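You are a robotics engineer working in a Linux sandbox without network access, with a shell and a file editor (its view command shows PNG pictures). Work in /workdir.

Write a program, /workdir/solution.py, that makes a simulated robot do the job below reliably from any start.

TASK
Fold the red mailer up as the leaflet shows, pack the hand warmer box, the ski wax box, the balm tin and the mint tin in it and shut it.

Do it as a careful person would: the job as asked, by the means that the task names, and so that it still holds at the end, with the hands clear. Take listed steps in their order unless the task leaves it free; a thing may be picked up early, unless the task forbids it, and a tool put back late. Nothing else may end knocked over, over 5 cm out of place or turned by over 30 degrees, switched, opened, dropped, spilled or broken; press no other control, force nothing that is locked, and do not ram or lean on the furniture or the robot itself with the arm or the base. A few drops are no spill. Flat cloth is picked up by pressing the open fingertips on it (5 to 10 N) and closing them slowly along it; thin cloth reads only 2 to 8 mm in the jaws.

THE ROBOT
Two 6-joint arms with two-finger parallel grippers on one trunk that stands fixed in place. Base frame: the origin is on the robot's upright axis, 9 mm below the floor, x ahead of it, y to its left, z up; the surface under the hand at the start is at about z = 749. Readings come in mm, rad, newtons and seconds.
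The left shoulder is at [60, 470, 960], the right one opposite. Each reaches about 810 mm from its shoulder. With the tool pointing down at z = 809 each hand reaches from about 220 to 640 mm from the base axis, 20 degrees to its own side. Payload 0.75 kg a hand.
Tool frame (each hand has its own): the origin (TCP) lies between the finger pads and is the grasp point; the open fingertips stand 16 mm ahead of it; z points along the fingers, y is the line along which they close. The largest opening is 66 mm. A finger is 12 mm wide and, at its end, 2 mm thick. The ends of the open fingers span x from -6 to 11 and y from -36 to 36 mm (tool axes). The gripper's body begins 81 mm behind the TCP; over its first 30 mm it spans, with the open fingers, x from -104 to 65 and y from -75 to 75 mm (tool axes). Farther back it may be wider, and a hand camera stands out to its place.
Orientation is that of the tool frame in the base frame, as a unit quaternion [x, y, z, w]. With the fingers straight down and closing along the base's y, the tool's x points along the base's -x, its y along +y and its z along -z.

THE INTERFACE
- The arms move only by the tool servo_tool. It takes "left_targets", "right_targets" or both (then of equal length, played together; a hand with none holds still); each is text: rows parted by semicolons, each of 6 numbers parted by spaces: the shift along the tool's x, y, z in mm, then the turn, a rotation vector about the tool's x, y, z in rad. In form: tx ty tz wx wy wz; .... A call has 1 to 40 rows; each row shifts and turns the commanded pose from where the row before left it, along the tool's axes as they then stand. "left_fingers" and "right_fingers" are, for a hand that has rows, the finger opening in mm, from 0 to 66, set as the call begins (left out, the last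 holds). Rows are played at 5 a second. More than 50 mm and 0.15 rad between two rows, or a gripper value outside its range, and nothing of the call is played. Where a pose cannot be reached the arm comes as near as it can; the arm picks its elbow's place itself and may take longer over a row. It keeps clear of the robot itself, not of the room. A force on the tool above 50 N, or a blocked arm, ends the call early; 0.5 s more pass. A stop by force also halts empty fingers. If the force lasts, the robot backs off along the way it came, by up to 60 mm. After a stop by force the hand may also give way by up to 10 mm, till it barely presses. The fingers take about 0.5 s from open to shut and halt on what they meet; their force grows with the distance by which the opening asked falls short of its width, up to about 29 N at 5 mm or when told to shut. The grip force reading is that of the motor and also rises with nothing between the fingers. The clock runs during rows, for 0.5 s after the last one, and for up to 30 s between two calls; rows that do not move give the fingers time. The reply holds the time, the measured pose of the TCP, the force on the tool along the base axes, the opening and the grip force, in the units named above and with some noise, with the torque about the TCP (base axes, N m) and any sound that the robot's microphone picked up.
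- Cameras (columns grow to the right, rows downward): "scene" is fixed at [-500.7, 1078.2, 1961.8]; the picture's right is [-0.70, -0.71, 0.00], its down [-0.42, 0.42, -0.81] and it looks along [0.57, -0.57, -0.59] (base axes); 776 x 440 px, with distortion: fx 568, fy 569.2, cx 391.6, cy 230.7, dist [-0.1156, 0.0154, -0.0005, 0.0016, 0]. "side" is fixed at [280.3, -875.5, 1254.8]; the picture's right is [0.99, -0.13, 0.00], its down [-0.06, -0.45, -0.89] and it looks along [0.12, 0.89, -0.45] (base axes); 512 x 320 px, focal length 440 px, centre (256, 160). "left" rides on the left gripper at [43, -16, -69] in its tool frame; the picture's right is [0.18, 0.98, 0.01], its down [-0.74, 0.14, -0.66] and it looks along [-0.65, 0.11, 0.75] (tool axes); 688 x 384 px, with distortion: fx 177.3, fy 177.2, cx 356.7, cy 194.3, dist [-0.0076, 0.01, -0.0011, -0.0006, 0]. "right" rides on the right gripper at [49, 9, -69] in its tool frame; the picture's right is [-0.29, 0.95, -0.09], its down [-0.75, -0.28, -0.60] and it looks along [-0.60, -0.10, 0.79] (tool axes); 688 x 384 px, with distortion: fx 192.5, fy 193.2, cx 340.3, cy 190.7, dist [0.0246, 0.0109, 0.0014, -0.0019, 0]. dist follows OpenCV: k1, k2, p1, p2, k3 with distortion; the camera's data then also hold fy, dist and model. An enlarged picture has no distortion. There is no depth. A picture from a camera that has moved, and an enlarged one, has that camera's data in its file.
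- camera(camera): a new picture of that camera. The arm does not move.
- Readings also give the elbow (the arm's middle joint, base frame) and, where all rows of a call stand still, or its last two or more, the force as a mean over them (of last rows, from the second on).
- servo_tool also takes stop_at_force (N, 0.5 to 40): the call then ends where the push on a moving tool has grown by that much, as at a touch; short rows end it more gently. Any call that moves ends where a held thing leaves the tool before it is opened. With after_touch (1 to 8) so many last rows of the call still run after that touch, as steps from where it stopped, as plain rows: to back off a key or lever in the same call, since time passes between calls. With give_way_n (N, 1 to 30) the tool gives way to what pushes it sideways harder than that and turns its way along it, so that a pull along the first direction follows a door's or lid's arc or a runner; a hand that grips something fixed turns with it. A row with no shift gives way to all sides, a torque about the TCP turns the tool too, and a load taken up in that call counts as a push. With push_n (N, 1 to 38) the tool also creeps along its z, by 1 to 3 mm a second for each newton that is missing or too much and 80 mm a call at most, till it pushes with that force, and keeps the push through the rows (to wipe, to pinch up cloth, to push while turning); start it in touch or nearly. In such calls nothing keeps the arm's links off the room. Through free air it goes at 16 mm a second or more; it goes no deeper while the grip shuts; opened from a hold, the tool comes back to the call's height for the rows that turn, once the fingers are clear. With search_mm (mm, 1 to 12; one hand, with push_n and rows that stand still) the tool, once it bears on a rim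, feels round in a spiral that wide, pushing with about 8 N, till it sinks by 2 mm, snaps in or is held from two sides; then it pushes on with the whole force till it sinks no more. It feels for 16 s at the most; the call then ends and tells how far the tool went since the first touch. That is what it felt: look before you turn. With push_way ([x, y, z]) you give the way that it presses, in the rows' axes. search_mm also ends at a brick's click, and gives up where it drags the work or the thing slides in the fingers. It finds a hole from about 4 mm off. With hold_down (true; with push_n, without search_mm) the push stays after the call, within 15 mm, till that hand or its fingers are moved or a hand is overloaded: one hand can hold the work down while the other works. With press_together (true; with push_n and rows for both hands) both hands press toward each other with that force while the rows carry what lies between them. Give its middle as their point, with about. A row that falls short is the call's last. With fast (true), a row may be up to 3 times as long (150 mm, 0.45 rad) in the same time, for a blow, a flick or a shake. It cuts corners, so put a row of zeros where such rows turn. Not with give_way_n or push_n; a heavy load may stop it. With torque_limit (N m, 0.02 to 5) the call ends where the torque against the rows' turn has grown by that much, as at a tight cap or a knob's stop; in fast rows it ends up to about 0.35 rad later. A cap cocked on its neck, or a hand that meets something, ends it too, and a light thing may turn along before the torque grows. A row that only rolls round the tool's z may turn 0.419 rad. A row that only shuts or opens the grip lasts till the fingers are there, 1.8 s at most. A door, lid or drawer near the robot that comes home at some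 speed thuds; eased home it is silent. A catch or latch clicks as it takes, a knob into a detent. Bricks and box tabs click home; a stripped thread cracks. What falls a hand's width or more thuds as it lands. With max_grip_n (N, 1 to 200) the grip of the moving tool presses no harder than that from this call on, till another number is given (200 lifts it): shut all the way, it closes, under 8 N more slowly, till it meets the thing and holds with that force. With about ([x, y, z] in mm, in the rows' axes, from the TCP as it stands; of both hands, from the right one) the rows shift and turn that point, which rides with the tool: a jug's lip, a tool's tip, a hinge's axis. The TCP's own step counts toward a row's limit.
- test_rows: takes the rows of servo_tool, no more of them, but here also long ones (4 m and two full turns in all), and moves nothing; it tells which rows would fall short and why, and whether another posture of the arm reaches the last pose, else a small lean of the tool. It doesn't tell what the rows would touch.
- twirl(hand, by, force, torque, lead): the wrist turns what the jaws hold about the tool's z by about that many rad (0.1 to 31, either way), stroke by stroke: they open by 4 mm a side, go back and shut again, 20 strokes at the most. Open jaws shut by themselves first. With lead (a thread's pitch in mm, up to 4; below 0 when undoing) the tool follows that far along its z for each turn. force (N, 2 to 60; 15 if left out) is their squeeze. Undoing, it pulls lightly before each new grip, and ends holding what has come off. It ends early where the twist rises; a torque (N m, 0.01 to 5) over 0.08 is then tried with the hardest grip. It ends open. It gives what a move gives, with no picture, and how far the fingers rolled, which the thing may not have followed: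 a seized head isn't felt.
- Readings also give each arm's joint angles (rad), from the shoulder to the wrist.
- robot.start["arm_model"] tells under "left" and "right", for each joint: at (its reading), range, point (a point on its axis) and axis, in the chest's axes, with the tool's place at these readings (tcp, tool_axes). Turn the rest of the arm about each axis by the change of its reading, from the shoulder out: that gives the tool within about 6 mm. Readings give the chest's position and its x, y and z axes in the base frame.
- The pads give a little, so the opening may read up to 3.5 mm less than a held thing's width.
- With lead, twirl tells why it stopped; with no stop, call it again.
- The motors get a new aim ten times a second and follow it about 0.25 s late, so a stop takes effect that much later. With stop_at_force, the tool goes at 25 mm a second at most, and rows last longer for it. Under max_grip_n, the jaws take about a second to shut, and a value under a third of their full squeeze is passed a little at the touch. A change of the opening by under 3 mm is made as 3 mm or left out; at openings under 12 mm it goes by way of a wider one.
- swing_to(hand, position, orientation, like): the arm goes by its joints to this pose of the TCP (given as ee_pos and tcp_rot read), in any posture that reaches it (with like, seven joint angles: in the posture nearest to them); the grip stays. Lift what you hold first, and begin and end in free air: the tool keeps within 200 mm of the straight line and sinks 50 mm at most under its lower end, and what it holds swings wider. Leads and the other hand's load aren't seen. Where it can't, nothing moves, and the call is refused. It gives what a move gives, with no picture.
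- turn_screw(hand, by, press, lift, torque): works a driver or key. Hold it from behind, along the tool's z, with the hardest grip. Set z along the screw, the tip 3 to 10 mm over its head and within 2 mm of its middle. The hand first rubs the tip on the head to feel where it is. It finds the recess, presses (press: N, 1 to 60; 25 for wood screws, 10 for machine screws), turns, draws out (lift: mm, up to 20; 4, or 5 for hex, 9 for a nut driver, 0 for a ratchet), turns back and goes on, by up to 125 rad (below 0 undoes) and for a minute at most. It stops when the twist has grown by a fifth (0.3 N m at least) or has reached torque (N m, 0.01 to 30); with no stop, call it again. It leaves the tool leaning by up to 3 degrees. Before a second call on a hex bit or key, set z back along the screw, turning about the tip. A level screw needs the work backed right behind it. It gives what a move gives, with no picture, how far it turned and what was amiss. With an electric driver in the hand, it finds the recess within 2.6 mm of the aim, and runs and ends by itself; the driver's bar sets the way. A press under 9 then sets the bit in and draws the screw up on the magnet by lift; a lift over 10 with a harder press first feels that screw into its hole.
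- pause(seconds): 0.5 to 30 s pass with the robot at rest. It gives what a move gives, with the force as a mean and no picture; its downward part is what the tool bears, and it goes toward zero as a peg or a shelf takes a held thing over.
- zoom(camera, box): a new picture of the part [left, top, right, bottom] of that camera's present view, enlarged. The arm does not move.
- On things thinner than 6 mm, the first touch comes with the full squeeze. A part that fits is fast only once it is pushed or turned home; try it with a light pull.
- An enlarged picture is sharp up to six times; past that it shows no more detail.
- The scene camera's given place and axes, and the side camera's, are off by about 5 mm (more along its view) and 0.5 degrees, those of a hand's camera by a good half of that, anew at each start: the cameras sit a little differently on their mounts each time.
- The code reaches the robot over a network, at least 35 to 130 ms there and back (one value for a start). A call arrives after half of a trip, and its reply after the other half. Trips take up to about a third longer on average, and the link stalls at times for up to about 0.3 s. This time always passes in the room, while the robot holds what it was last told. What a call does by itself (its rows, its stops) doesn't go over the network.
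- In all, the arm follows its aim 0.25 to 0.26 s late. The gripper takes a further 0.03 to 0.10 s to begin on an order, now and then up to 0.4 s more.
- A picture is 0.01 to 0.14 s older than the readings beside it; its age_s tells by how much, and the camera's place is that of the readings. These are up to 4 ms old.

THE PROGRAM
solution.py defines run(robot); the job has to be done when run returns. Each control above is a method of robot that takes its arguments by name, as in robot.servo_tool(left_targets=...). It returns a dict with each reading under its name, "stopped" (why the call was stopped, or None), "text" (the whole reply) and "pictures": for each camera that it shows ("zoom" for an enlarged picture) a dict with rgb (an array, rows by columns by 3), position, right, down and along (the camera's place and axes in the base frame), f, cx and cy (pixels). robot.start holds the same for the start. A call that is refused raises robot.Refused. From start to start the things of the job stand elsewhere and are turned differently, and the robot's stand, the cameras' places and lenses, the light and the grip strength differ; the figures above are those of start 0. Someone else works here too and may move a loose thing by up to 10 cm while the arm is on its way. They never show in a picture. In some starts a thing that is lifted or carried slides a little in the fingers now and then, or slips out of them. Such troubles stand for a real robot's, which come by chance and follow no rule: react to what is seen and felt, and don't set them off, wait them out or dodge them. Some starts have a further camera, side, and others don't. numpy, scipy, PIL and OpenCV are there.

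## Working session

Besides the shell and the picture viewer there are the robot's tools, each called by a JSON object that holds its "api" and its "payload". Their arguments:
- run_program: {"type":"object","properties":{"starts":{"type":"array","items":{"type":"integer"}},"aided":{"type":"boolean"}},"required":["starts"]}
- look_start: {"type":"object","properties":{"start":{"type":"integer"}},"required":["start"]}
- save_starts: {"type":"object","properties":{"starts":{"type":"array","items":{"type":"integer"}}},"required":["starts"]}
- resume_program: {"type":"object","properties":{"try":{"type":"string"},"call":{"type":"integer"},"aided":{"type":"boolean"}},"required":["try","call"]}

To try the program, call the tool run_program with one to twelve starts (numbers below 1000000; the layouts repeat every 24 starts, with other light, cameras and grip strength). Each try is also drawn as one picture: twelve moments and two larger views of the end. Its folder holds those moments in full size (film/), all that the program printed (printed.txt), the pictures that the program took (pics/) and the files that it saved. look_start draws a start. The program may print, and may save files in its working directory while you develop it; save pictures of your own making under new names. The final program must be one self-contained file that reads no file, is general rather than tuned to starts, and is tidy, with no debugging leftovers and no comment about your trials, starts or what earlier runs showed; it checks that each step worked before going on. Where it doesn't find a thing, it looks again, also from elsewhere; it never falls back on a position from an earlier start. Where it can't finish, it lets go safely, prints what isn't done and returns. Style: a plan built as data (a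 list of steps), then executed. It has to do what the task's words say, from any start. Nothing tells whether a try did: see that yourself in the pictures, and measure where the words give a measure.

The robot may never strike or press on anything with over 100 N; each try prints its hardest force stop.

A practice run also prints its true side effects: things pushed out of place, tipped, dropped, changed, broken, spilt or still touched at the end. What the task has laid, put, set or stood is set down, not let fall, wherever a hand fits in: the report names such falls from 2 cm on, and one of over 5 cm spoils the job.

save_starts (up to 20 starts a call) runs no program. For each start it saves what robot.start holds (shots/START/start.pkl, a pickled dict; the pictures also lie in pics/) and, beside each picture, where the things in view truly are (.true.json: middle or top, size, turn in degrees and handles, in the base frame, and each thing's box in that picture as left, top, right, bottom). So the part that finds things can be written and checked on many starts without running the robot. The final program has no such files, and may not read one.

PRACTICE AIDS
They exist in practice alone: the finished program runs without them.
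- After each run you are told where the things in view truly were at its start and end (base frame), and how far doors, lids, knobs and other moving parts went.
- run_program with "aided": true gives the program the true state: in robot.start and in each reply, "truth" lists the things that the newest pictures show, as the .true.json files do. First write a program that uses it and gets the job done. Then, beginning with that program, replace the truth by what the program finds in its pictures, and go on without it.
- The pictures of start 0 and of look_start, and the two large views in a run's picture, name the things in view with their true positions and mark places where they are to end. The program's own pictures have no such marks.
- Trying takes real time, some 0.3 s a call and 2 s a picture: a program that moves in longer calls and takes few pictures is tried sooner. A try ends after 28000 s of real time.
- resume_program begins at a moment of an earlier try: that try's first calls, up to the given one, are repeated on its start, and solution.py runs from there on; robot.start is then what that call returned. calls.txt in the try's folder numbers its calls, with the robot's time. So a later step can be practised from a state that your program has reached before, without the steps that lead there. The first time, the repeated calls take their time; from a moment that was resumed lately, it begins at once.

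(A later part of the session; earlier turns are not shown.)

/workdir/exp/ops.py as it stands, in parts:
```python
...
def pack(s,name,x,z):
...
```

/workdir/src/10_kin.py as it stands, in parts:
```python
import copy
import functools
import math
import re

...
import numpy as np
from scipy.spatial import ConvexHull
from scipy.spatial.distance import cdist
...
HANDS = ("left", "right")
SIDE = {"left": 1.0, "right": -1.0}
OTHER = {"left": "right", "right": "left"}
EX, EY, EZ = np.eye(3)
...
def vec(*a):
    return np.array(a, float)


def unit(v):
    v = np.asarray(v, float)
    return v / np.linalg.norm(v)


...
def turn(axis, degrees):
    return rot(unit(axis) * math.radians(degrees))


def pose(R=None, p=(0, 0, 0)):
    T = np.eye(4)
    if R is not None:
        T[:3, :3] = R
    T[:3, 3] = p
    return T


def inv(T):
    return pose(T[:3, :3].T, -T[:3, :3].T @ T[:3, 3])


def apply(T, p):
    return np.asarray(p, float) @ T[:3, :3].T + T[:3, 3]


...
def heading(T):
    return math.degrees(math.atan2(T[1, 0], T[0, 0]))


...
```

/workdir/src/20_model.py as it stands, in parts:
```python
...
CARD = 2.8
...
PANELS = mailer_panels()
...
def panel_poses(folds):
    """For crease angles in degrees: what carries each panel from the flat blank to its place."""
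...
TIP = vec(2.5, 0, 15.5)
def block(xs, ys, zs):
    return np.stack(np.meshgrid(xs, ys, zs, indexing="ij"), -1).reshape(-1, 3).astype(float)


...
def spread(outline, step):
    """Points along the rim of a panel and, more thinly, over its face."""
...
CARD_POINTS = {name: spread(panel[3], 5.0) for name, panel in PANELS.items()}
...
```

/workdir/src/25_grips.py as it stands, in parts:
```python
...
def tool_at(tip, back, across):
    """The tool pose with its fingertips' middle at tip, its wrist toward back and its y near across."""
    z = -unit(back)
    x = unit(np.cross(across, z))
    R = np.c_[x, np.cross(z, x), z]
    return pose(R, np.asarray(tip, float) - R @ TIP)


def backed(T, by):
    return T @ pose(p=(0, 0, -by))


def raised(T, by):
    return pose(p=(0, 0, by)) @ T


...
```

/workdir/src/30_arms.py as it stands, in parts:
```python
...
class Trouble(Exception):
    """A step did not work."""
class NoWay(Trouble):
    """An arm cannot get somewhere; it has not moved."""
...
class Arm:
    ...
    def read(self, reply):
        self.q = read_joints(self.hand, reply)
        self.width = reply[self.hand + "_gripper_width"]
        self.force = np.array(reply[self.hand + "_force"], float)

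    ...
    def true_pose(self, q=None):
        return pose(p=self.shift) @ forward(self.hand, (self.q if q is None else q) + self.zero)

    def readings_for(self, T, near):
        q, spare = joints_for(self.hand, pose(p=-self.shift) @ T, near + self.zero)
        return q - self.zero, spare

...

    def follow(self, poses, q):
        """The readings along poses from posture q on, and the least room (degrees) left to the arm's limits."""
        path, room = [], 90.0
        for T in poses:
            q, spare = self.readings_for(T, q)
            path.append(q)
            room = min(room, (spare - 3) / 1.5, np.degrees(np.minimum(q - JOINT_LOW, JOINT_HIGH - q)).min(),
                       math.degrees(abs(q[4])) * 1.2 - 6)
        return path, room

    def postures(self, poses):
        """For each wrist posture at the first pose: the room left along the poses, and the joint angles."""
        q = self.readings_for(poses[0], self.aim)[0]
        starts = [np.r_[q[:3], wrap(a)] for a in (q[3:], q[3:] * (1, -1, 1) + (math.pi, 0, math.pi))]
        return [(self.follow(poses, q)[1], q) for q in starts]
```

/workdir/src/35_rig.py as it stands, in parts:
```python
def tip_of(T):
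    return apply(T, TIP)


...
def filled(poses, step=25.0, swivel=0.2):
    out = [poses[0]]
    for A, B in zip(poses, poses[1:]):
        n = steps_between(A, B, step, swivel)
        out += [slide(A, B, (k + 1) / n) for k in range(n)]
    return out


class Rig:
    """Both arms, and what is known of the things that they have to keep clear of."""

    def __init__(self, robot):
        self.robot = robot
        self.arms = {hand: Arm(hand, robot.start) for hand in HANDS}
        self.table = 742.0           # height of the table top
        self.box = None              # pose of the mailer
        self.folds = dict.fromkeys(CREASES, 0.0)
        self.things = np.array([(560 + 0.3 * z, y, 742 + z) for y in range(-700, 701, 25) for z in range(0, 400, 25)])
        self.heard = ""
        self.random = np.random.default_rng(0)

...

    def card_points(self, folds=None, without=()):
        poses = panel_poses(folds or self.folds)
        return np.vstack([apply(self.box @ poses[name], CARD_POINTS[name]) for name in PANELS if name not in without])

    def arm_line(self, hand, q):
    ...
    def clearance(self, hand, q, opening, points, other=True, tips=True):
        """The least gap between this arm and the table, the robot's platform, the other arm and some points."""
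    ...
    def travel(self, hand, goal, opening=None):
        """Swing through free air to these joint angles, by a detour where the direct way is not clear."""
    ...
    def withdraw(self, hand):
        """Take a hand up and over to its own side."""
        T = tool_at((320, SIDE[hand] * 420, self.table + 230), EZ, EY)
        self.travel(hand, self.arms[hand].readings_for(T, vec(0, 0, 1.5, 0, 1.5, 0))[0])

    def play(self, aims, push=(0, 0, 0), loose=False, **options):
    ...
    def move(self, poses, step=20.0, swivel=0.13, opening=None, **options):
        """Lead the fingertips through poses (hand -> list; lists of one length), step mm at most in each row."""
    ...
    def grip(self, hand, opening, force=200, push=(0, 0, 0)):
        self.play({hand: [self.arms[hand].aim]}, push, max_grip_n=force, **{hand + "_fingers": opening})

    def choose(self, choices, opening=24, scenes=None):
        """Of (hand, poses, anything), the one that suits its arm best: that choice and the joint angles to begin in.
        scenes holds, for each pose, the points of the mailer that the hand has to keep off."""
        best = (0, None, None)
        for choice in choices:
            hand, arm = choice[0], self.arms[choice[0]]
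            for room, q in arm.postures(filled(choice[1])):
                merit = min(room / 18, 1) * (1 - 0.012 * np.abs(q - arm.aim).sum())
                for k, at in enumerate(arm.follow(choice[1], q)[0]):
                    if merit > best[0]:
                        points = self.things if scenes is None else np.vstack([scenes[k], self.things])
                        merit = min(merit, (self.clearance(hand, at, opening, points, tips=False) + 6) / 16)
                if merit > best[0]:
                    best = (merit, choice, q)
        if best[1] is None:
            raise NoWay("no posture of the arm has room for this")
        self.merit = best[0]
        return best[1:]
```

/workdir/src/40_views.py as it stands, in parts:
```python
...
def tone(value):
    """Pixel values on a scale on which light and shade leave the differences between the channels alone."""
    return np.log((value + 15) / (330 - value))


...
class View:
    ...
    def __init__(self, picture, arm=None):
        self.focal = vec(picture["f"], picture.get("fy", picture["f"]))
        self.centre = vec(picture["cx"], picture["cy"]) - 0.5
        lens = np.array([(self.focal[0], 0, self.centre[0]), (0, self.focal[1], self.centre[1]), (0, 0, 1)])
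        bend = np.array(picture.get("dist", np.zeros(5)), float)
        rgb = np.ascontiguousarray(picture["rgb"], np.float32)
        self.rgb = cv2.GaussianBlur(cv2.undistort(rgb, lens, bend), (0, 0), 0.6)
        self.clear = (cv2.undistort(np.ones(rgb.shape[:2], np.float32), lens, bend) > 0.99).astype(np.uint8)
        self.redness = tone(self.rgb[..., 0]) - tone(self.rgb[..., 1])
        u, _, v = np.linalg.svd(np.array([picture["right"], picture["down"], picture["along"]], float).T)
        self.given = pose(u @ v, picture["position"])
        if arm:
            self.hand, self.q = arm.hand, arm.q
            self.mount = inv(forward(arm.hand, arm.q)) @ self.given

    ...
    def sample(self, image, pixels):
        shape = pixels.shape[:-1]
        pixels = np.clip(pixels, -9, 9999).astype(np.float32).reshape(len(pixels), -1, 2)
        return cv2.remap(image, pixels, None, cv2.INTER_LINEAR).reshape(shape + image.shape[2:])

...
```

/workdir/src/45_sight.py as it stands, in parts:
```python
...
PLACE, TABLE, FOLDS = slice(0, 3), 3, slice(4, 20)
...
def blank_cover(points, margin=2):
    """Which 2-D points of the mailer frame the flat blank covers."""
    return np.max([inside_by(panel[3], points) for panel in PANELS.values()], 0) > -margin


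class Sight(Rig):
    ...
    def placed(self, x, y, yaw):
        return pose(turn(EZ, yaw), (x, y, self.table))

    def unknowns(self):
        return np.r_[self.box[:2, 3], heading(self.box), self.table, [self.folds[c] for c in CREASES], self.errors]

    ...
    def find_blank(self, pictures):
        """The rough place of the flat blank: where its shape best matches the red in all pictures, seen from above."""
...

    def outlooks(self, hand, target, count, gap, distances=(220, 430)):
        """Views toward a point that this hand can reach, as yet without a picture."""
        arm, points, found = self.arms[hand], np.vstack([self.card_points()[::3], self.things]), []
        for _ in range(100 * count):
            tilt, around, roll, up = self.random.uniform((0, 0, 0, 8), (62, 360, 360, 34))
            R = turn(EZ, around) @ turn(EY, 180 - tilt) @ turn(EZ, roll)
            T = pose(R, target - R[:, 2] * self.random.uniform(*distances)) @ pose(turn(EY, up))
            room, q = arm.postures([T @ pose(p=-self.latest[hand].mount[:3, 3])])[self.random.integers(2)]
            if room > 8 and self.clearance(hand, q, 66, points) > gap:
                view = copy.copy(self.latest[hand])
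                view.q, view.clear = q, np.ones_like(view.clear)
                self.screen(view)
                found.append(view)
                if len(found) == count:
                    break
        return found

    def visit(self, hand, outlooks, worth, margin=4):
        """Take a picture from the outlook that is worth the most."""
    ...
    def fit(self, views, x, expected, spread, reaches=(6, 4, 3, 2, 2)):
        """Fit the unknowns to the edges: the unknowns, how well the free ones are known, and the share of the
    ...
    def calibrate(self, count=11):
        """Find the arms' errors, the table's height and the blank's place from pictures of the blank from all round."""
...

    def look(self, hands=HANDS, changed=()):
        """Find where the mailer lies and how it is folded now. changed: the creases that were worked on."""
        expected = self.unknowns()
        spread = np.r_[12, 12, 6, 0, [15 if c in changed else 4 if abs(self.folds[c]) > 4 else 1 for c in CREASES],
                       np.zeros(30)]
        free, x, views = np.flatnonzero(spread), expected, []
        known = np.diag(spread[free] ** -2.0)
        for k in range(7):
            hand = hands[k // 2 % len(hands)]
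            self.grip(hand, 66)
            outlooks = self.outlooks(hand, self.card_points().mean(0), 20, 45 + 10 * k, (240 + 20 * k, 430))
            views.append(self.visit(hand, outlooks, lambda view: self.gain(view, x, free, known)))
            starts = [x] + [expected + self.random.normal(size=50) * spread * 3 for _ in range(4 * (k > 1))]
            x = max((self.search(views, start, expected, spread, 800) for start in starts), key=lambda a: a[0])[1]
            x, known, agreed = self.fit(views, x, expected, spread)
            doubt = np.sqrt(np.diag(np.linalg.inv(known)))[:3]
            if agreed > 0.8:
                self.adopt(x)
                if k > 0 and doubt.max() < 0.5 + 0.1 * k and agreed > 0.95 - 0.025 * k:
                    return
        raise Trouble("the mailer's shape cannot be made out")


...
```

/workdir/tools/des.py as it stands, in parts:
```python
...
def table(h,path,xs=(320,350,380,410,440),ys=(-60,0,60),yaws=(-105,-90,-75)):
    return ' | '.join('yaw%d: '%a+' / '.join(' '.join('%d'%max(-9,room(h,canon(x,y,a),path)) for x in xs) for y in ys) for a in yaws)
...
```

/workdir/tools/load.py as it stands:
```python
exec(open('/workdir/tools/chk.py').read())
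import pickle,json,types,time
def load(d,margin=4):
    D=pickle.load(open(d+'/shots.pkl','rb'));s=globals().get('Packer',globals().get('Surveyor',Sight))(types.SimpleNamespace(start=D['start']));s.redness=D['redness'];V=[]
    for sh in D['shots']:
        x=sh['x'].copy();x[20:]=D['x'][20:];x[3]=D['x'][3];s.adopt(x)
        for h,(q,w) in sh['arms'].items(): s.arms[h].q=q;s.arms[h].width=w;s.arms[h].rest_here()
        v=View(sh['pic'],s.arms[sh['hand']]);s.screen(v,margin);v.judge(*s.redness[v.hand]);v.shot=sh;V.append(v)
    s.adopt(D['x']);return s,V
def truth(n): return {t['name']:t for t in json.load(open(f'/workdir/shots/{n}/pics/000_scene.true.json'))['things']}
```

View /tmp/m.png

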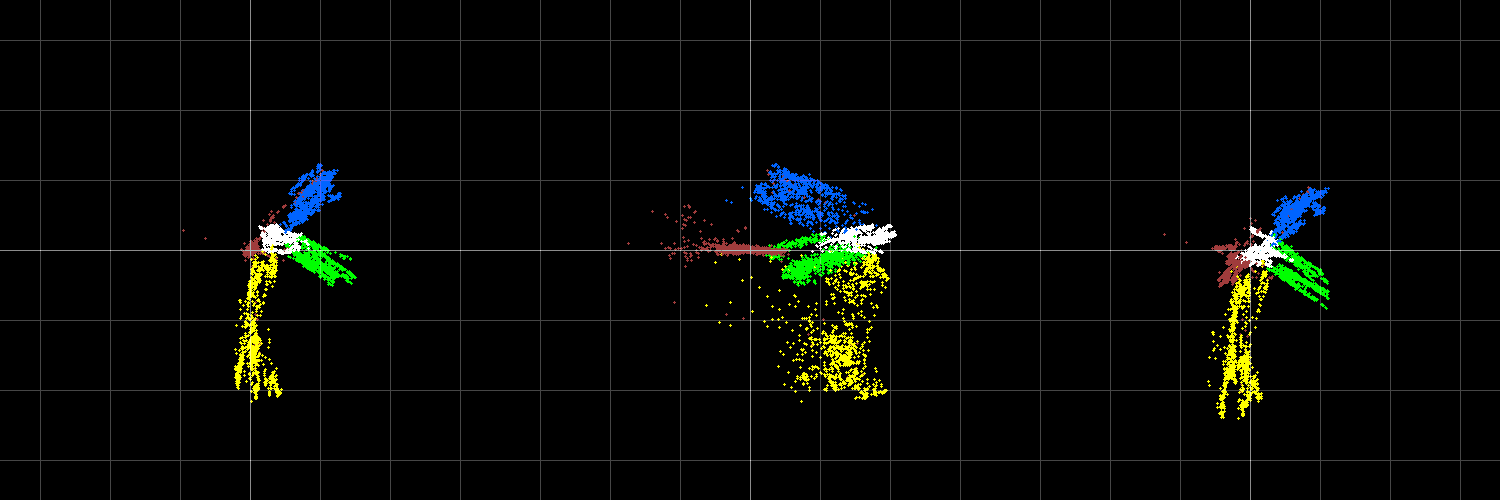

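```bash
cd /workdir && cat exp/lib1.py exp/e7.py | cut -c1-250
```

```text
def crank(s,R,name,hinge,d,Lp,side,grip,top=42,press=8):
    s.M0=s.M.copy();d=vec(*d,0);hinge=vec(*hinge,0);x=np.cross(EZ,d)*side
    sg=np.sign(np.cross(-EZ,x)@d)
    def T(a,h,w):
        t=math.radians(a);return s.tool(R,hinge+d*3+EZ*(CARD+h+2*max(0,math.sin(t))),-d*math.sin(t)-EZ*math.cos(t),x,pt=TIP+(0,sg*w/2,0))
    w=min(66,Lp+10);P=(0,0,-press)
    s.go(R,[T(-2.2,90,w),T(-2.2,10,w)],w=w)
    s.go(R,T(-2.2,0,w),step=3)
    s.go(R,T(-2.2,0,w),push=P,tag=name+' press')
    s.go(R,[T(-2.2,0,w)]*3,push=P,w=0,max_grip_n=grip,tag='shut')
    w=s.arms[R].width;s.M0=s.M.copy()
    s.go(R,[T(a,0,w) for a in np.linspace(5,top,7)],push=P,tag='top');s.snap(name,hinge,r=160,cams=('side','scene'))
    s.go(R,[T(top,0,w)]*3,w=66,tag='open')
    s.go(R,[T(top,10,w),T(10,90,w)],tag='up')
def drag(s,h,p,to,yaw=None):
    s.M0=s.M.copy();kw=dict(z=(-.2*np.sign(p[0]),0.15,-1),x=(1,0.7*SIDE[h],0))
    kw['x']=(kw['z'][0],kw['z'][1],0) if h=='left' else (-kw['z'][0],-kw['z'][1],0)
    s.go(h,[s.tool(h,(*p,80),**kw),s.tool(h,(*p,15),**kw)],w=66)
    s.go(h,s.tool(h,(*p,4.5),**kw),step=5);s.go(h,s.tool(h,(*p,4.5),**kw),push=(0,0,-5))
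    A=s.M.copy();B=pose(turn(EZ,yaw),(*to,A[2,3]));P=[]
    for u in np.linspace(0,1,7)[1:]: s.M0=blend(A,B,u);P.append(s.tool(h,(*p,4.5),**kw))
    s.go(h,P,push=(0,0,-5),step=8,tag='drag')
    s.go(h,s.tool(h,(*p,80),**kw),tag='up');s.M0=s.M.copy()
def run(robot):
    s=X(robot);s.M0=s.M.copy();L,R=HANDS
    s.sync(L);s.sync(R)
    s.go(L,s.tool(L,(-260,0,160),(.4,0,-1),x=(-1,0,0)),w=66)
    d=vec(0,1,0);hinge=vec(45,-51.5,1.4);x=np.cross(EZ,d)*-1
    def P(b,r,t=None,dy=0):
        t=math.radians(b-90 if t is None else t);b=math.radians(b)
        return s.tool(R,hinge-d*r*math.cos(b)+EZ*r*math.sin(b)+EY*dy,-d*math.sin(t)-EZ*math.cos(t),x)
    for a,n in ((135,1),(135,2),(135,6),(148,1)):
        s.M0=s.M.copy();b=s.f['front'];t=max(b-90,-40);r=40 if b<35 else 25
        A=P(b,r,t)
        s.go(R,[pose(p=(0,0,70))@A@pose(p=(0,0,r-62)),A@pose(p=(0,0,r-62)),A],w=30,step=12,tag='at')
        b=max(b,50)
        s.go(R,[P(b,r)]*3,w=0,max_grip_n=200,tag='shut')
        dy=325-s.M[0,3]
        s.go(R,[P(c,r,dy=dy*u) for c,u in zip(np.linspace(b,a,8),np.linspace(0,1,8))],tag='fold%d'%a)
        for k in range(n): s.truth(robot.pause(seconds=30))
        s.show(R,'held')
        s.go(R,[P(c,r,dy=dy) for c in np.linspace(a,max(50,a-45),4)],tag='back')
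        A=P(max(50,a-45),r,dy=dy)
        s.go(R,[A]*2,w=40)
        s.go(R,[A@pose(p=(0,0,r-62)),pose(p=(0,0,20))@A@pose(p=(0,0,r-62))],tag='rel')
        s.sync(R)
```

```bash
cd /workdir && mkdir -p src_v1 && cp src/*.py src_v1/ && python3 - <<'EOF'
s=open('src/35_rig.py').read()
i=s.index("    def choose(self")
s=s[:i]+'''    def rate(self, ways, frame, least=0.0, other=False):
        """The way that suits its arm best in this frame: its merit (up to 1), the way, its roll, the first joints."""
        best = (least, None, None, None)
        for way in ways:
            arm = self.arms[way.hand]
            limit = 1 if way.bears is None else min(1, (self.on_table(apply(frame, way.bears)) - 8) / 15)
            for roll in way.rolls:
                for room, q in arm.postures(frame @ way.dense @ roll, 18 * best[0]):
                    merit = min(room / 18, limit) - 0.01 * np.abs(q - arm.aim).sum()
                    path = arm.follow(frame @ way.poses @ roll, q)[0] if merit > best[0] else []
                    for at, scene in zip(path, way.scenes):
                        if merit > best[0]:
                            points = np.vstack([apply(frame, scene), self.things])
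                            merit = min(merit, (self.clearance(way.hand, at, way.opening, points, other, False) + 5) / 10)
                    if merit > best[0]:
                        best = (merit, way, roll, q)
        return best

    def begin(self, ways, opening=None, frame=None):
        """Take a hand to the start of the best of these ways, which lie in the mailer's frame if in no other."""
        _, way, roll, q = self.rate(ways, self.box if frame is None else frame, other=True)
        if way is None:
            raise NoWay("no posture of the arm has room for this")
        self.rolls[way.hand] = roll
        self.travel(way.hand, q, way.opening if opening is None else opening)
        return way

    def work(self, poses, **options):
        """Move through poses given in the mailer's frame, with each hand facing as it began."""
        self.move({hand: [self.box @ T @ self.rolls[hand] for T in way] for hand, way in poses.items()}, **options)
'''
s=s.replace('''class Rig:
''','''ROLLS = (np.eye(4), pose(p=TIP) @ pose(turn(EZ, 180)) @ pose(p=-TIP))
NOTHING = np.zeros((0, 3))


class Way:
    """Tool poses for a hand to pass. scenes: for each pose, the card that it has to keep off; bears: where it
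    presses, so that the table has to be under it; rolls: how the hand may face; note: for whoever made it."""

    def __init__(self, hand, poses, opening, scenes=None, bears=None, rolls=ROLLS, note=None):
        self.hand, self.opening, self.bears, self.rolls, self.note = hand, opening, bears, rolls, note
        self.poses, self.dense = np.array(poses), np.array(filled(poses))
        self.scenes = scenes or [NOTHING] * len(poses)


class Rig:
''')
s=s.replace('''        self.things = np.array([(560 + 0.3 * z, y, 742 + z) for y in range(-700, 701, 25) for z in range(0, 400, 25)])
''','''        self.edge = None             # a frame on the table's near edge, x toward the table
        self.things = np.array([(500 + 0.5 * z, y, 742 + z) for y in range(-700, 701, 25) for z in range(0, 400, 25)])
        self.rolls = dict.fromkeys(HANDS, ROLLS[0])
''')
s=s.replace('''    def card_points(self, folds=None, without=()):
        poses = panel_poses(folds or self.folds)
        return np.vstack([apply(self.box @ poses[name], CARD_POINTS[name]) for name in PANELS if name not in without])
''','''    def card_points(self):
        return apply(self.box, card(self.folds))

    def on_table(self, points):
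        return np.min(apply(inv(self.edge), points)[..., 0])
''')
open('src/35_rig.py','w').write(s)
s=open('src/20_model.py').read()
s+='''

def card(folds, *without):
    """Points all over the mailer when it is folded so, but for some panels."""
    poses = panel_poses(folds)
    return np.vstack([apply(poses[name], CARD_POINTS[name]) for name in PANELS if name not in without])
'''
open('src/20_model.py','w').write(s)
s=open('src/30_arms.py').read()
s=s.replace("def follow(self, poses, q):","def follow(self, poses, q, least=-math.inf):").replace('''math.degrees(abs(q[4])) * 1.2 - 6)
''','''math.degrees(abs(q[4])) * 1.2 - 6)
            if room < least:
                break
''').replace("def postures(self, poses):","def postures(self, poses, least=-math.inf):").replace("self.follow(poses, q)[1]","self.follow(poses, q, least)[1]")
open('src/30_arms.py','w').write(s)
s=open('src/45_sight.py').read()
s=s.replace("gap, distances=(220, 430)):","gap, distances=(220, 430), slant=62):").replace("(62, 360, 360, 34)","(slant, 360, 360, 34)")
open('src/45_sight.py','w').write(s)
s=open('src/10_kin.py').read()
s=s.replace("import ConvexHull","import ConvexHull, cKDTree").replace("import functools\n","import functools\nimport itertools\n")
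open('src/10_kin.py','w').write(s)
EOF
cat > src/50_survey.py <<'EOF'
# ---------------------------------------------------------------- the table, the leaflet's stand and the things to pack

class Good:
    """A thing to pack. Its frame lies under its middle, x across it and y along it."""
    height = 17.5

    def __init__(self, name, colour, width, length):
        self.name, self.colour, self.usual = name, colour, vec(width, length)
        self.size, self.round = self.usual, width == length
        self.pose = None             # on the table
        self.seat = None             # in the mailer's frame, once it is packed

    def points(self):
        outline = vec((-1, -1), (1, -1), (1, 1), (-1, 1)) * self.size / 2
        points = spread(outline, 8.0) * (1, 1, 0)
        if self.round:
            points /= np.maximum(1, np.linalg.norm(points, axis=1, keepdims=True) / (self.size[0] / 2))
        return points + EZ * self.height


def best_run(values):
    """The run of neighbours with the greatest sum in any row: that sum, the row, and where the run begins and ends."""
    total = np.pad(np.cumsum(np.atleast_2d(values), 1), ((0, 0), (1, 0)))
    gain = total - np.minimum.accumulate(total, 1)
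    row, end = np.unravel_index(gain.argmax(), gain.shape)
    return gain[row, end], row, total[row, :end + 1].argmin(), end


def grid(frame, us, vs):
    return apply(frame, block(us, vs, (0,))).reshape(len(us), len(vs), 3)


def likeness(tones, colour):
    """How much each pixel speaks for a colour (1) or against it (-1), from its tones less those of the table."""
    red, green, blue = np.moveaxis(tones, -1, 0)
    margins = {"green": (green - red - 0.5, green - blue + 0.2, green + 0.5),
               "blue": (green - red - 0.35, blue - green - 0.35, blue - 0.3),
               "yellow": (green - blue - 0.25, red - green + 0.55, green - 0.4),
               "white": (blue - 0.9, green - 0.8, red - 0.5),
               "table": (0.3 - abs(green - red), 0.3 - abs(blue - green), 0.8 - abs(green + 0.15))}[colour]
    return np.clip(np.min(margins, 0) * 5, -1, 1)


def consensus(maps):
    return np.nansum(maps, 0) / (np.isfinite(maps).sum(0) + 0.5)


class Surveyor(Sight):
    """Maps where the table is free and finds the things to pack."""

    def __init__(self, robot):
        super().__init__(robot)
        self.goods = [Good("hand warmer box", "green", 50, 85), Good("ski wax box", "blue", 42, 80),
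                      Good("balm tin", "yellow", 50, 50), Good("mint tin", "white", 41, 61)]
        self.stand = NOTHING         # points on the leaflet's stand
        self.unsure = None           # points at the table's height that did not look like table

    def mind_things(self, but=None):
        """From now on keep clear of the stand and of the goods on the table."""
        self.things = np.vstack([self.stand] + [apply(good.pose, good.points()) for good in self.goods
                                                if good is not but and good.pose is not None])

    def from_above(self, view, points):
        """The tones in a view at these points less those of the table; nan where the view does not show them."""
        def tones(at):
            local = apply(inv(camera), at)
            pixels = view.pixels(local)
            shown = (view.sample(view.clear, pixels) > 0) & (local[..., 2] > 20)
            shown &= camera[2, 3] - at[..., 2] > 0.4 * np.linalg.norm(local, axis=-1)
            return np.where(shown[..., None], tone(view.sample(view.rgb, pixels)), np.nan)

        camera = self.camera(view)
        if view.plain is None:
            around = tones(grid(self.placed(0, 0, 0), range(330, 650, 8), range(-450, 450, 8))).reshape(-1, 3)
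            view.plain = self.table_tones(view, around)
        return tones(points) - view.plain

    def table_tones(self, view, tones):
        tones = tones[abs(tones[..., 0] - tones[..., 1] - self.redness[view.hand][0]) < 0.3]
        return np.percentile(tones, 45, axis=0) if len(tones) > 40 else np.nan

    def find_line(self, views, angles, us, measure):
        """The straight edge on the table that measures the most: a frame at its right end, with x across it."""
        best, vs = (4.0, None), np.arange(-600, 800, 12)
        for angle in angles:
            frame = self.placed(0, 0, angle)
            points = grid(frame, us, vs)
            tones = np.array([self.from_above(view, points) for view in views])
            tones[:, blank_cover(apply(inv(self.box), points)[..., :2], 8)] = np.nan
            steps = (tones[:, 3:] + tones[:, 2:-1] - tones[:, 1:-2] - tones[:, :-3]) / 2
            score, row, begin, _ = best_run(consensus(measure(*np.moveaxis(steps, -1, 0))))
            if score > best[0]:
                best = (score, frame @ pose(p=(np.mean(us[row + 1:row + 3]), vs[begin], 0)))
        return best[1]

    def look_round(self):
        """Pictures of the whole table within reach."""
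        views = []
        for hand in HANDS:
            self.withdraw(OTHER[hand])
            self.grip(hand, 66)
            for x, y in ((280, 120), (320, 420), (520, 420), (580, 150)):
                target = vec(x, SIDE[hand] * y, self.table)
                views.append(self.look_down(hand, target, 160, self.outlooks(hand, target, 40, 50, (280, 430))))
        return views

    def look_down(self, hand, target, radius, outlooks):
        """Take the picture that shows the most of the table round a point, and the most nearly from above."""
        ground = target + block(*[np.linspace(-radius, radius, 9)] * 2, (0,))

        def worth(view):
            camera = self.camera(view)
            shown = view.sample(view.clear, view.pixels(apply(inv(camera), ground))).mean()
            return 10 * shown - 5 * math.acos(unit(camera[:3, 3] - target)[2])

        return self.visit(hand, outlooks, worth)

    def map_table(self, views):
        """Find the table's near edge, the foot of the leaflet's stand, and where the table is bare."""
        edge = self.find_line(views, range(-20, 21, 2), np.arange(140, 400, 6), lambda red, green, blue: np.minimum(
            abs(red + green + blue) / 3 + 2 * abs(red - green), 0.5) - 0.12)
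        self.edge = self.placed(170, 0, 0) if edge is None else edge
        self.edge = self.edge @ pose(p=EX * min(0, self.on_table(self.box[:3, 3]) - 50))
        foot = self.find_line(views, range(-40, 41, 2), np.arange(380, 900, 6),
                              lambda red, green, blue: np.clip(blue, -0.2, 0.7) - 0.3)
        if foot is not None:
            board = block((0,), range(-10, 471, 16), range(0, 300, 18))
            self.stand = apply(foot, np.vstack([board + 0.5 * board[:, 2:] * EX, block(range(0, 220, 10), (-10,), (3,))]))
        ground = grid(self.placed(0, 0, 0), range(150, 750, 8), range(-600, 600, 8))
        bare = consensus([likeness(self.from_above(view, ground), "table") for view in views])
        bare[blank_cover(apply(inv(self.box), ground)[..., :2], 8)] = 1
        for good in self.goods:
            bare[np.linalg.norm(ground - good.pose[:3, 3], axis=-1) < 65] = 1
        self.unsure = cKDTree(np.vstack([ground[cv2.blur(bare, (5, 5)) < 0.1], ground[0]]))

    def find_goods(self, views):
        """Find roughly where the things that are still to be packed lie."""
        ground = grid(self.placed(0, 0, 0), range(150, 780, 4), range(-680, 680, 4))
        tones = np.array([self.from_above(view, ground + EZ * Good.height) for view in views])
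        setting = 0.6 * cv2.blur(consensus(likeness(tones, "table")), (37, 37))
        for good in self.goods:
            if good.seat is None:
                alike = consensus(likeness(tones, good.colour))
                score = cv2.blur(alike, (9, 9)) - 1.5 * cv2.blur(np.maximum(alike + 0.6, 0), (31, 31)) + setting
                if score.max() < -0.3:
                    raise Trouble("the %s is not in sight" % good.name)
                good.pose = pose(p=ground[np.unravel_index(score.argmax(), score.shape)])
                setting[np.linalg.norm(ground - good.pose[:3, 3], axis=-1) < 40] = -9

    def outline(self, view, good):
        """Find a thing near its last place in a view from above and fit its outline; tell whether it was found."""
        wide, near = np.arange(-150, 151, 2.0), np.arange(-64, 64.1, 0.5)
        ground = grid(raised(good.pose, good.height), wide, wide)
        view.plain = 0
        view.plain = self.table_tones(view, self.from_above(view, ground)[apply(inv(self.edge), ground)[..., 0] > 10])
        tones = self.from_above(view, ground)
        alike = np.nan_to_num(likeness(tones, good.colour), nan=-0.7)
        score = cv2.blur(alike, (21, 21)) - cv2.blur(alike, (61, 61))
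        for colour in {"green", "blue", "yellow"} - {good.colour}:
            score -= 4 * cv2.blur((likeness(tones, colour) > 0.7) * 1.0, (23, 23))
        score -= np.linalg.norm(ground - good.pose[:3, 3], axis=-1) / 500
        score[apply(inv(self.edge), ground)[..., 0] < 0] = -9
        middle = ground[np.unravel_index(score.argmax(), score.shape)]

        def rectangle(angle):
            frame = pose(turn(EZ, angle), middle)
            patch = self.from_above(view, grid(frame, near, near))
            own = np.nan_to_num(np.maximum(likeness(patch, good.colour), likeness(patch, "white")), nan=-0.3)
            for colour in {"green", "blue", "yellow"} - {good.colour}:
                own[likeness(patch, colour) > 0.7] = -1
            along = slice(88, 168)
            for _ in range(3):
                across = slice(*best_run(own[:, along].sum(1))[2:])
                total, _, *ends = best_run(own[across].sum(0))
                along = slice(*ends)
            ends = near[0] - 0.25 + 0.5 * vec((across.start, along.start), (across.stop, along.stop))
            size = (ends[1] - ends[0]) / (0.894 if good.round else 1)
            return total - 5 * (size[0] > size[1]) * total, angle, frame @ pose(p=(*ends.mean(0), -good.height)), size

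        best = max(map(rectangle, range(0, 180, 10)), key=lambda fit: fit[0])
        _, _, place, size = max(map(rectangle, range(best[1] - 6, best[1] + 7)), key=lambda fit: fit[0])
        if score.max() > 0.15:
            good.pose = place
        if score.max() < 0.15 or np.abs(size / good.usual - 1).max() > 0.17:
            return False
        good.size = size
        return True

    def spot(self, good):
        """Find just how a thing lies; where it is not, look from higher up, and then all round."""
        for k, height in enumerate((200, 330, 200, 200, 330, 200, 240)):
            if k == 3:
                self.find_goods(self.look_round())
            hand, target = HANDS[int(good.pose[1, 3] < 0)], apply(good.pose, EZ * good.height)
            self.withdraw(OTHER[hand])
            self.grip(hand, 66)
            outlooks = (self.outlooks(hand, target, 40, 30, (height - 20, height + 30), 14)
                        or self.outlooks(hand, target, 40, 30, (height - 40, height + 80), 40))
            view = self.look_down(hand, target, 50 if height < 300 else 140, outlooks)
            if self.outline(view, good) and height < 300 and np.linalg.norm(good.pose[:2, 3] - target[:2]) < 35:
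                self.mind_things()
                return
        raise Trouble("the %s cannot be made out" % good.name)

    def survey(self):
        """Learn the arms' errors and where everything is."""
        self.find_blank(self.robot.start["pictures"])
        views = self.calibrate()[::2] + self.look_round()
        self.find_goods(views)
        self.map_table(views)
        self.mind_things()
        for good in sorted(self.goods, key=lambda good: good.pose[1, 3]):
            self.spot(good)
EOF
python3 - <<'EOF'
s=open('/workdir/src/40_views.py').read()
s=s.replace('''        u, _, v = np.linalg.svd''','''        self.plain = None            # the tones of the bare table
        u, _, v = np.linalg.svd''')
open('/workdir/src/40_views.py','w').write(s)
s=open('/workdir/src/35_rig.py').read()
s=s.replace('''        self.travel(hand, self.arms[hand].readings_for(T, vec(0, 0, 1.5, 0, 1.5, 0))[0])
''','''        if np.linalg.norm(tip_of(T) - tip_of(self.arms[hand].true_pose())) > 40:
            self.travel(hand, self.arms[hand].readings_for(T, vec(0, 0, 1.5, 0, 1.5, 0))[0])
''')
open('/workdir/src/35_rig.py','w').write(s)
EOF
cat > src/55_mover.py <<'EOF'
# ---------------------------------------------------------------- moving the goods and the mailer about

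WORK_WIDTH = 330                     # the table is kept bare this far to either side of the robot's middle
MIDDLE = vec(0, 60, 0)               # of the flat blank
BASE = np.eye(4)


def grasp(place, lean):
    """Fingers on both long sides of a thing that lies at this pose, the wrist leaning toward its near end."""
    return place @ tool_at((0, 0, 7), turn(EX, lean) @ EZ, EX)


def wall_grip(side):
    """Fingers on both faces of a finished side wall."""
    return tool_at((side * 90, -10, 42), (0, -0.42, 1), EX)


class Mover(Surveyor):
    """Carries the goods, and shifts the mailer to where the arms have room for the next fold."""

    def carrying_ways(self, good, route, leans, rolls=ROLLS):
        """Ways to pick a thing up and to take it through the poses of a route."""
        around, ways = self.card_points(), []
        lift = route[0][2, 3] - good.pose[2, 3]
        for angle, lean in itertools.product(range(0, 360, 30 if good.round else 180), leans):
            start = grasp(good.pose @ pose(turn(EZ, angle)), lean)
            poses = [raised(start, 45), start, raised(start, lift)] + [grasp(T, lean) for T in route]
            ways += [Way(hand, poses, min(66, good.size[0] + 16), [around] * (len(poses) - 1) + [NOTHING], rolls=rolls)
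                     for hand in HANDS if SIDE[hand] * good.pose[1, 3] > -150]
        return ways

    def carry(self, good, ways):
        """Pick a thing up and set it down by the best of these ways."""
        self.mind_things(but=good)
        way = self.begin(ways, frame=BASE)
        hand, arm = way.hand, self.arms[way.hand]
        above, start, *route, end = way.poses @ self.rolls[hand]
        self.move({hand: [start]}, step=8)
        self.grip(hand, 0, 9)
        if abs(arm.width - good.size[0] + 1) > 6:
            raise Trouble("the fingers missed the " + good.name)
        self.move({hand: route + [raised(end, 10)]}, step=14)
        if arm.width < good.size[0] - 8:
            raise Trouble("the %s slipped out" % good.name)
        self.move({hand: [end]}, step=3)
        self.grip(hand, min(66, arm.width + 7))
        self.move({hand: [route[-1]]})

    def park(self, good):
        """Set a thing down out of the way, on its own side of the table."""
        self.mind_things(but=good)
        taken = cKDTree(np.vstack([self.things, self.card_points()]) * (1, 1, 0))
        spots = block(range(240, 621, 20), np.sign(good.pose[1, 3]) * np.arange(WORK_WIDTH + 40, 500, 20), (0,))
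        for x, y, _ in sorted(spots, key=lambda at: abs(abs(at[1]) - 410) + 0.3 * abs(at[0] - 400)):
            place = self.placed(x, y, -90)
            points = apply(place, good.points())
            if min(self.on_table(points), self.unsure.query(points)[0].min(), taken.query(points * (1, 1, 0))[0].min()) > 28:
                ways = self.carrying_ways(good, [raised(place, 40), place], (0, 21, 35, 45))
                if self.rate(ways, BASE, 0.1)[1]:
                    self.carry(good, ways)
                    good.pose = place
                    self.mind_things()
                    return
        raise NoWay("there is no way to set the %s aside" % good.name)

    def standing(self, box, shape, things):
        """How well the mailer lies at this pose: clear of other things, and with its floor on the table."""
        gap = things.query(apply(box, shape), distance_upper_bound=30)[0].min()
        return min(1, (gap - 8) / 18, (self.on_table(apply(box, CARD_POINTS["floor"])) + 25) / 30)

    def shifting_ways(self, goal):
        """Ways to slide the mailer to a pose without brushing anything."""
        shape, things = card(self.folds)[::2], cKDTree(self.things)
        ends = [np.r_[apply(T, MIDDLE)[:2], heading(T)] for T in (self.box, goal)]
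        need = min(0.3, self.standing(self.box, shape, things) - 0.25)
        if any(good.seat is not None for good in self.goods):
            grips = [(wall_grip(side), 30, NOTHING) for side in (1, -1)]
        else:
            grips = [(tool_at((0, 5, CARD + 5.6 * abs(lean)), (0, -lean, 1), EX), 64, card(self.folds, "floor"))
                     for lean in (0, 0.4, -0.3)]
        for k in range(80):
            turning = (ends[1][2] - ends[0][2] + 180) % 360 - 180
            ends[1][2] = ends[0][2] + turning - 360 * np.sign(turning) * (k % 2) * (abs(turning) > 100)
            via = (ends[0] + ends[1]) / 2 + self.random.normal(size=3) * (2 * k, 2 * k, k)
            route = [self.placed(*at) @ pose(p=-MIDDLE) for a, b in ((ends[0], via), (via, ends[1]))
                     for at in np.linspace(a, b, 2 + int(np.linalg.norm((a - b) * (1, 1, 3)) / 25))[1:]]
            if all(self.standing(T, shape, things) > need for T in route):
                boxes = [self.box] * 2 + route
                ways = [Way(hand, [self.box @ backed(T, 70)] + [box @ T for box in boxes[1:]] + [goal @ backed(T, 70)],
                            opening, [apply(box, scene) for box in boxes + [goal]])
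                        for T, opening, scene in grips for hand in HANDS]
                way = self.rate(ways, BASE, 0.25)[1]
                if way:
                    return [way]
        raise NoWay("there is no way to shift the mailer")

    def shift(self, goal):
        """Slide the mailer to a pose: with two fingertips on its floor or, once that is covered, by a side wall."""
        ways = self.shifting_ways(goal)
        hand = ways[0].hand
        self.withdraw(OTHER[hand])
        _, start, *route, away = self.begin(ways, frame=BASE).poses @ self.rolls[hand]
        self.move({hand: [backed(start, 8)]})
        self.move({hand: [start]}, step=3)
        if ways[0].opening < 50:
            self.grip(hand, 0, 20)
            self.move({hand: route}, step=8)
            self.grip(hand, ways[0].opening)
        else:
            self.move({hand: [start] * 3 + route}, step=8, swivel=0.07, push=(0, 0, -6))
        self.box = goal
        self.move({hand: [away]}, step=12)
        self.look(hand)

    def arrange(self, *parts, after=None):
        """See that the mailer lies where the arms have room for one way of each part. after: its folds by then."""
        shape, things = np.vstack([card(self.folds), card({**self.folds, **(after or {})})])[::3], cKDTree(self.things)

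        def merit(at, least):
            box = self.placed(*at)
            worst = self.standing(box, shape, things)
            for ways in parts:
                if worst > least:
                    worst = min(worst, self.rate(ways, box, least)[0])
            return worst

        for enough in (0.5, 0.25, 0.1):
            place = here = self.unknowns()[PLACE]
            best = now = merit(here, -2)
            for k in range(260 * (now < enough)):
                at = (self.random.normal((400, 0, -90), vec(25, 40, 12) * (0.3 + k / 50)) if k < 140 and k % 4 < 3
                      else self.random.normal(place, (10, 14, 5)))
                found = merit(at, best)
                if found > best:
                    best, place = found, at
                if best > 0.85 - k / 1500:
                    break
            if now > 0 and best < now + 0.12:
                return
            if best <= 0:
                break
            self.shift(self.placed(*place))
        raise NoWay("the mailer has no place where the arms have room")
EOF
python3 - <<'EOF'
s=open('/workdir/src/45_sight.py').read()
s=s.replace("def look(self, hands=HANDS, changed=()):","def look(self, first, *changed):").replace("changed: the creases that were worked on.","first: the hand that looks first; changed:\n        the creases that were worked on.")
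s=s.replace('''            hand = hands[k // 2 % len(hands)]
''','''            hand = (first, OTHER[first])[k // 2 % 2]
            self.withdraw(OTHER[hand])
''')
open('/workdir/src/45_sight.py','w').write(s)
EOF
cat > /tmp/t4.py <<'EOF'
exec(open('/workdir/tools/load.py').read())
for n in (3,12,16,17,20,21):
    s,V=load(f'/workdir/runs/055_start{n}');T=truth(n);V=V[:22:2]+V[22:];A=s.box@inv(V[0].shot['tbox'])
    s.find_goods(V);s.map_table(V);o=[]
    for g in s.goods:
        t=T[g.name];c=apply(A,t['centre']);e0=np.linalg.norm(g.pose[:2,3]-c[:2])
        vs=[v for v in V if np.isfinite(s.from_above(v,grid(g.pose,(-45,0,45),(-45,0,45)))).all()]
        v=max(vs,key=lambda v:unit(s.camera(v)[:3,3]-c)[2]);ok=s.outline(v,g)
        o+=['%.0f %d %s %s %d t%d |'%(e0,ok,g.pose[:2,3]-c[:2],g.size-t['size'][1::-1],(heading(g.pose)-t['yaw'])%180-90,np.degrees(np.arccos(unit(s.camera(v)[:3,3]-c)[2])))]
    print(n,*o)
EOF
python3 /tmp/t4.py
```

```text
3 17 1 [ 2.9 -0.5] [4.  3.5] 1 t24 | 17 1 [-1.4 -1.9] [0.5 1. ] 1 t21 | 3 1 [-2.6 -2.3] [-0.2 -0.2] 74 t24 | 12 1 [ 2.8 -0.6] [-0.5 -0.5] 0 t10 |
12 20 1 [ 1.7 -0.4] [1. 1.] 1 t7 | 18 1 [-2.9  2.7] [0.5 1. ] 0 t32 | 6 1 [-1.9  2.1] [0.7 0.7] 88 t24 | 7 1 [0.7 0.3] [-1. -1.] 1 t12 |
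16 31 1 [ 2.7 -5.4] [ 6.5 -4.5] 1 t34 | 20 1 [-0.8 -0.3] [2.5 3. ] 1 t13 | 3 1 [-1.3 -0.6] [-1.9  1.5] 29 t13 | 9 1 [-0.4 -1.5] [1.5 0.5] 0 t18 |Traceback (most recent call last):
  File "/tmp/t4.py", line 8, in <module>
    v=max(vs,key=lambda v:unit(s.camera(v)[:3,3]-c)[2]);ok=s.outline(v,g)
ValueError: max() iterable argument is empty
```

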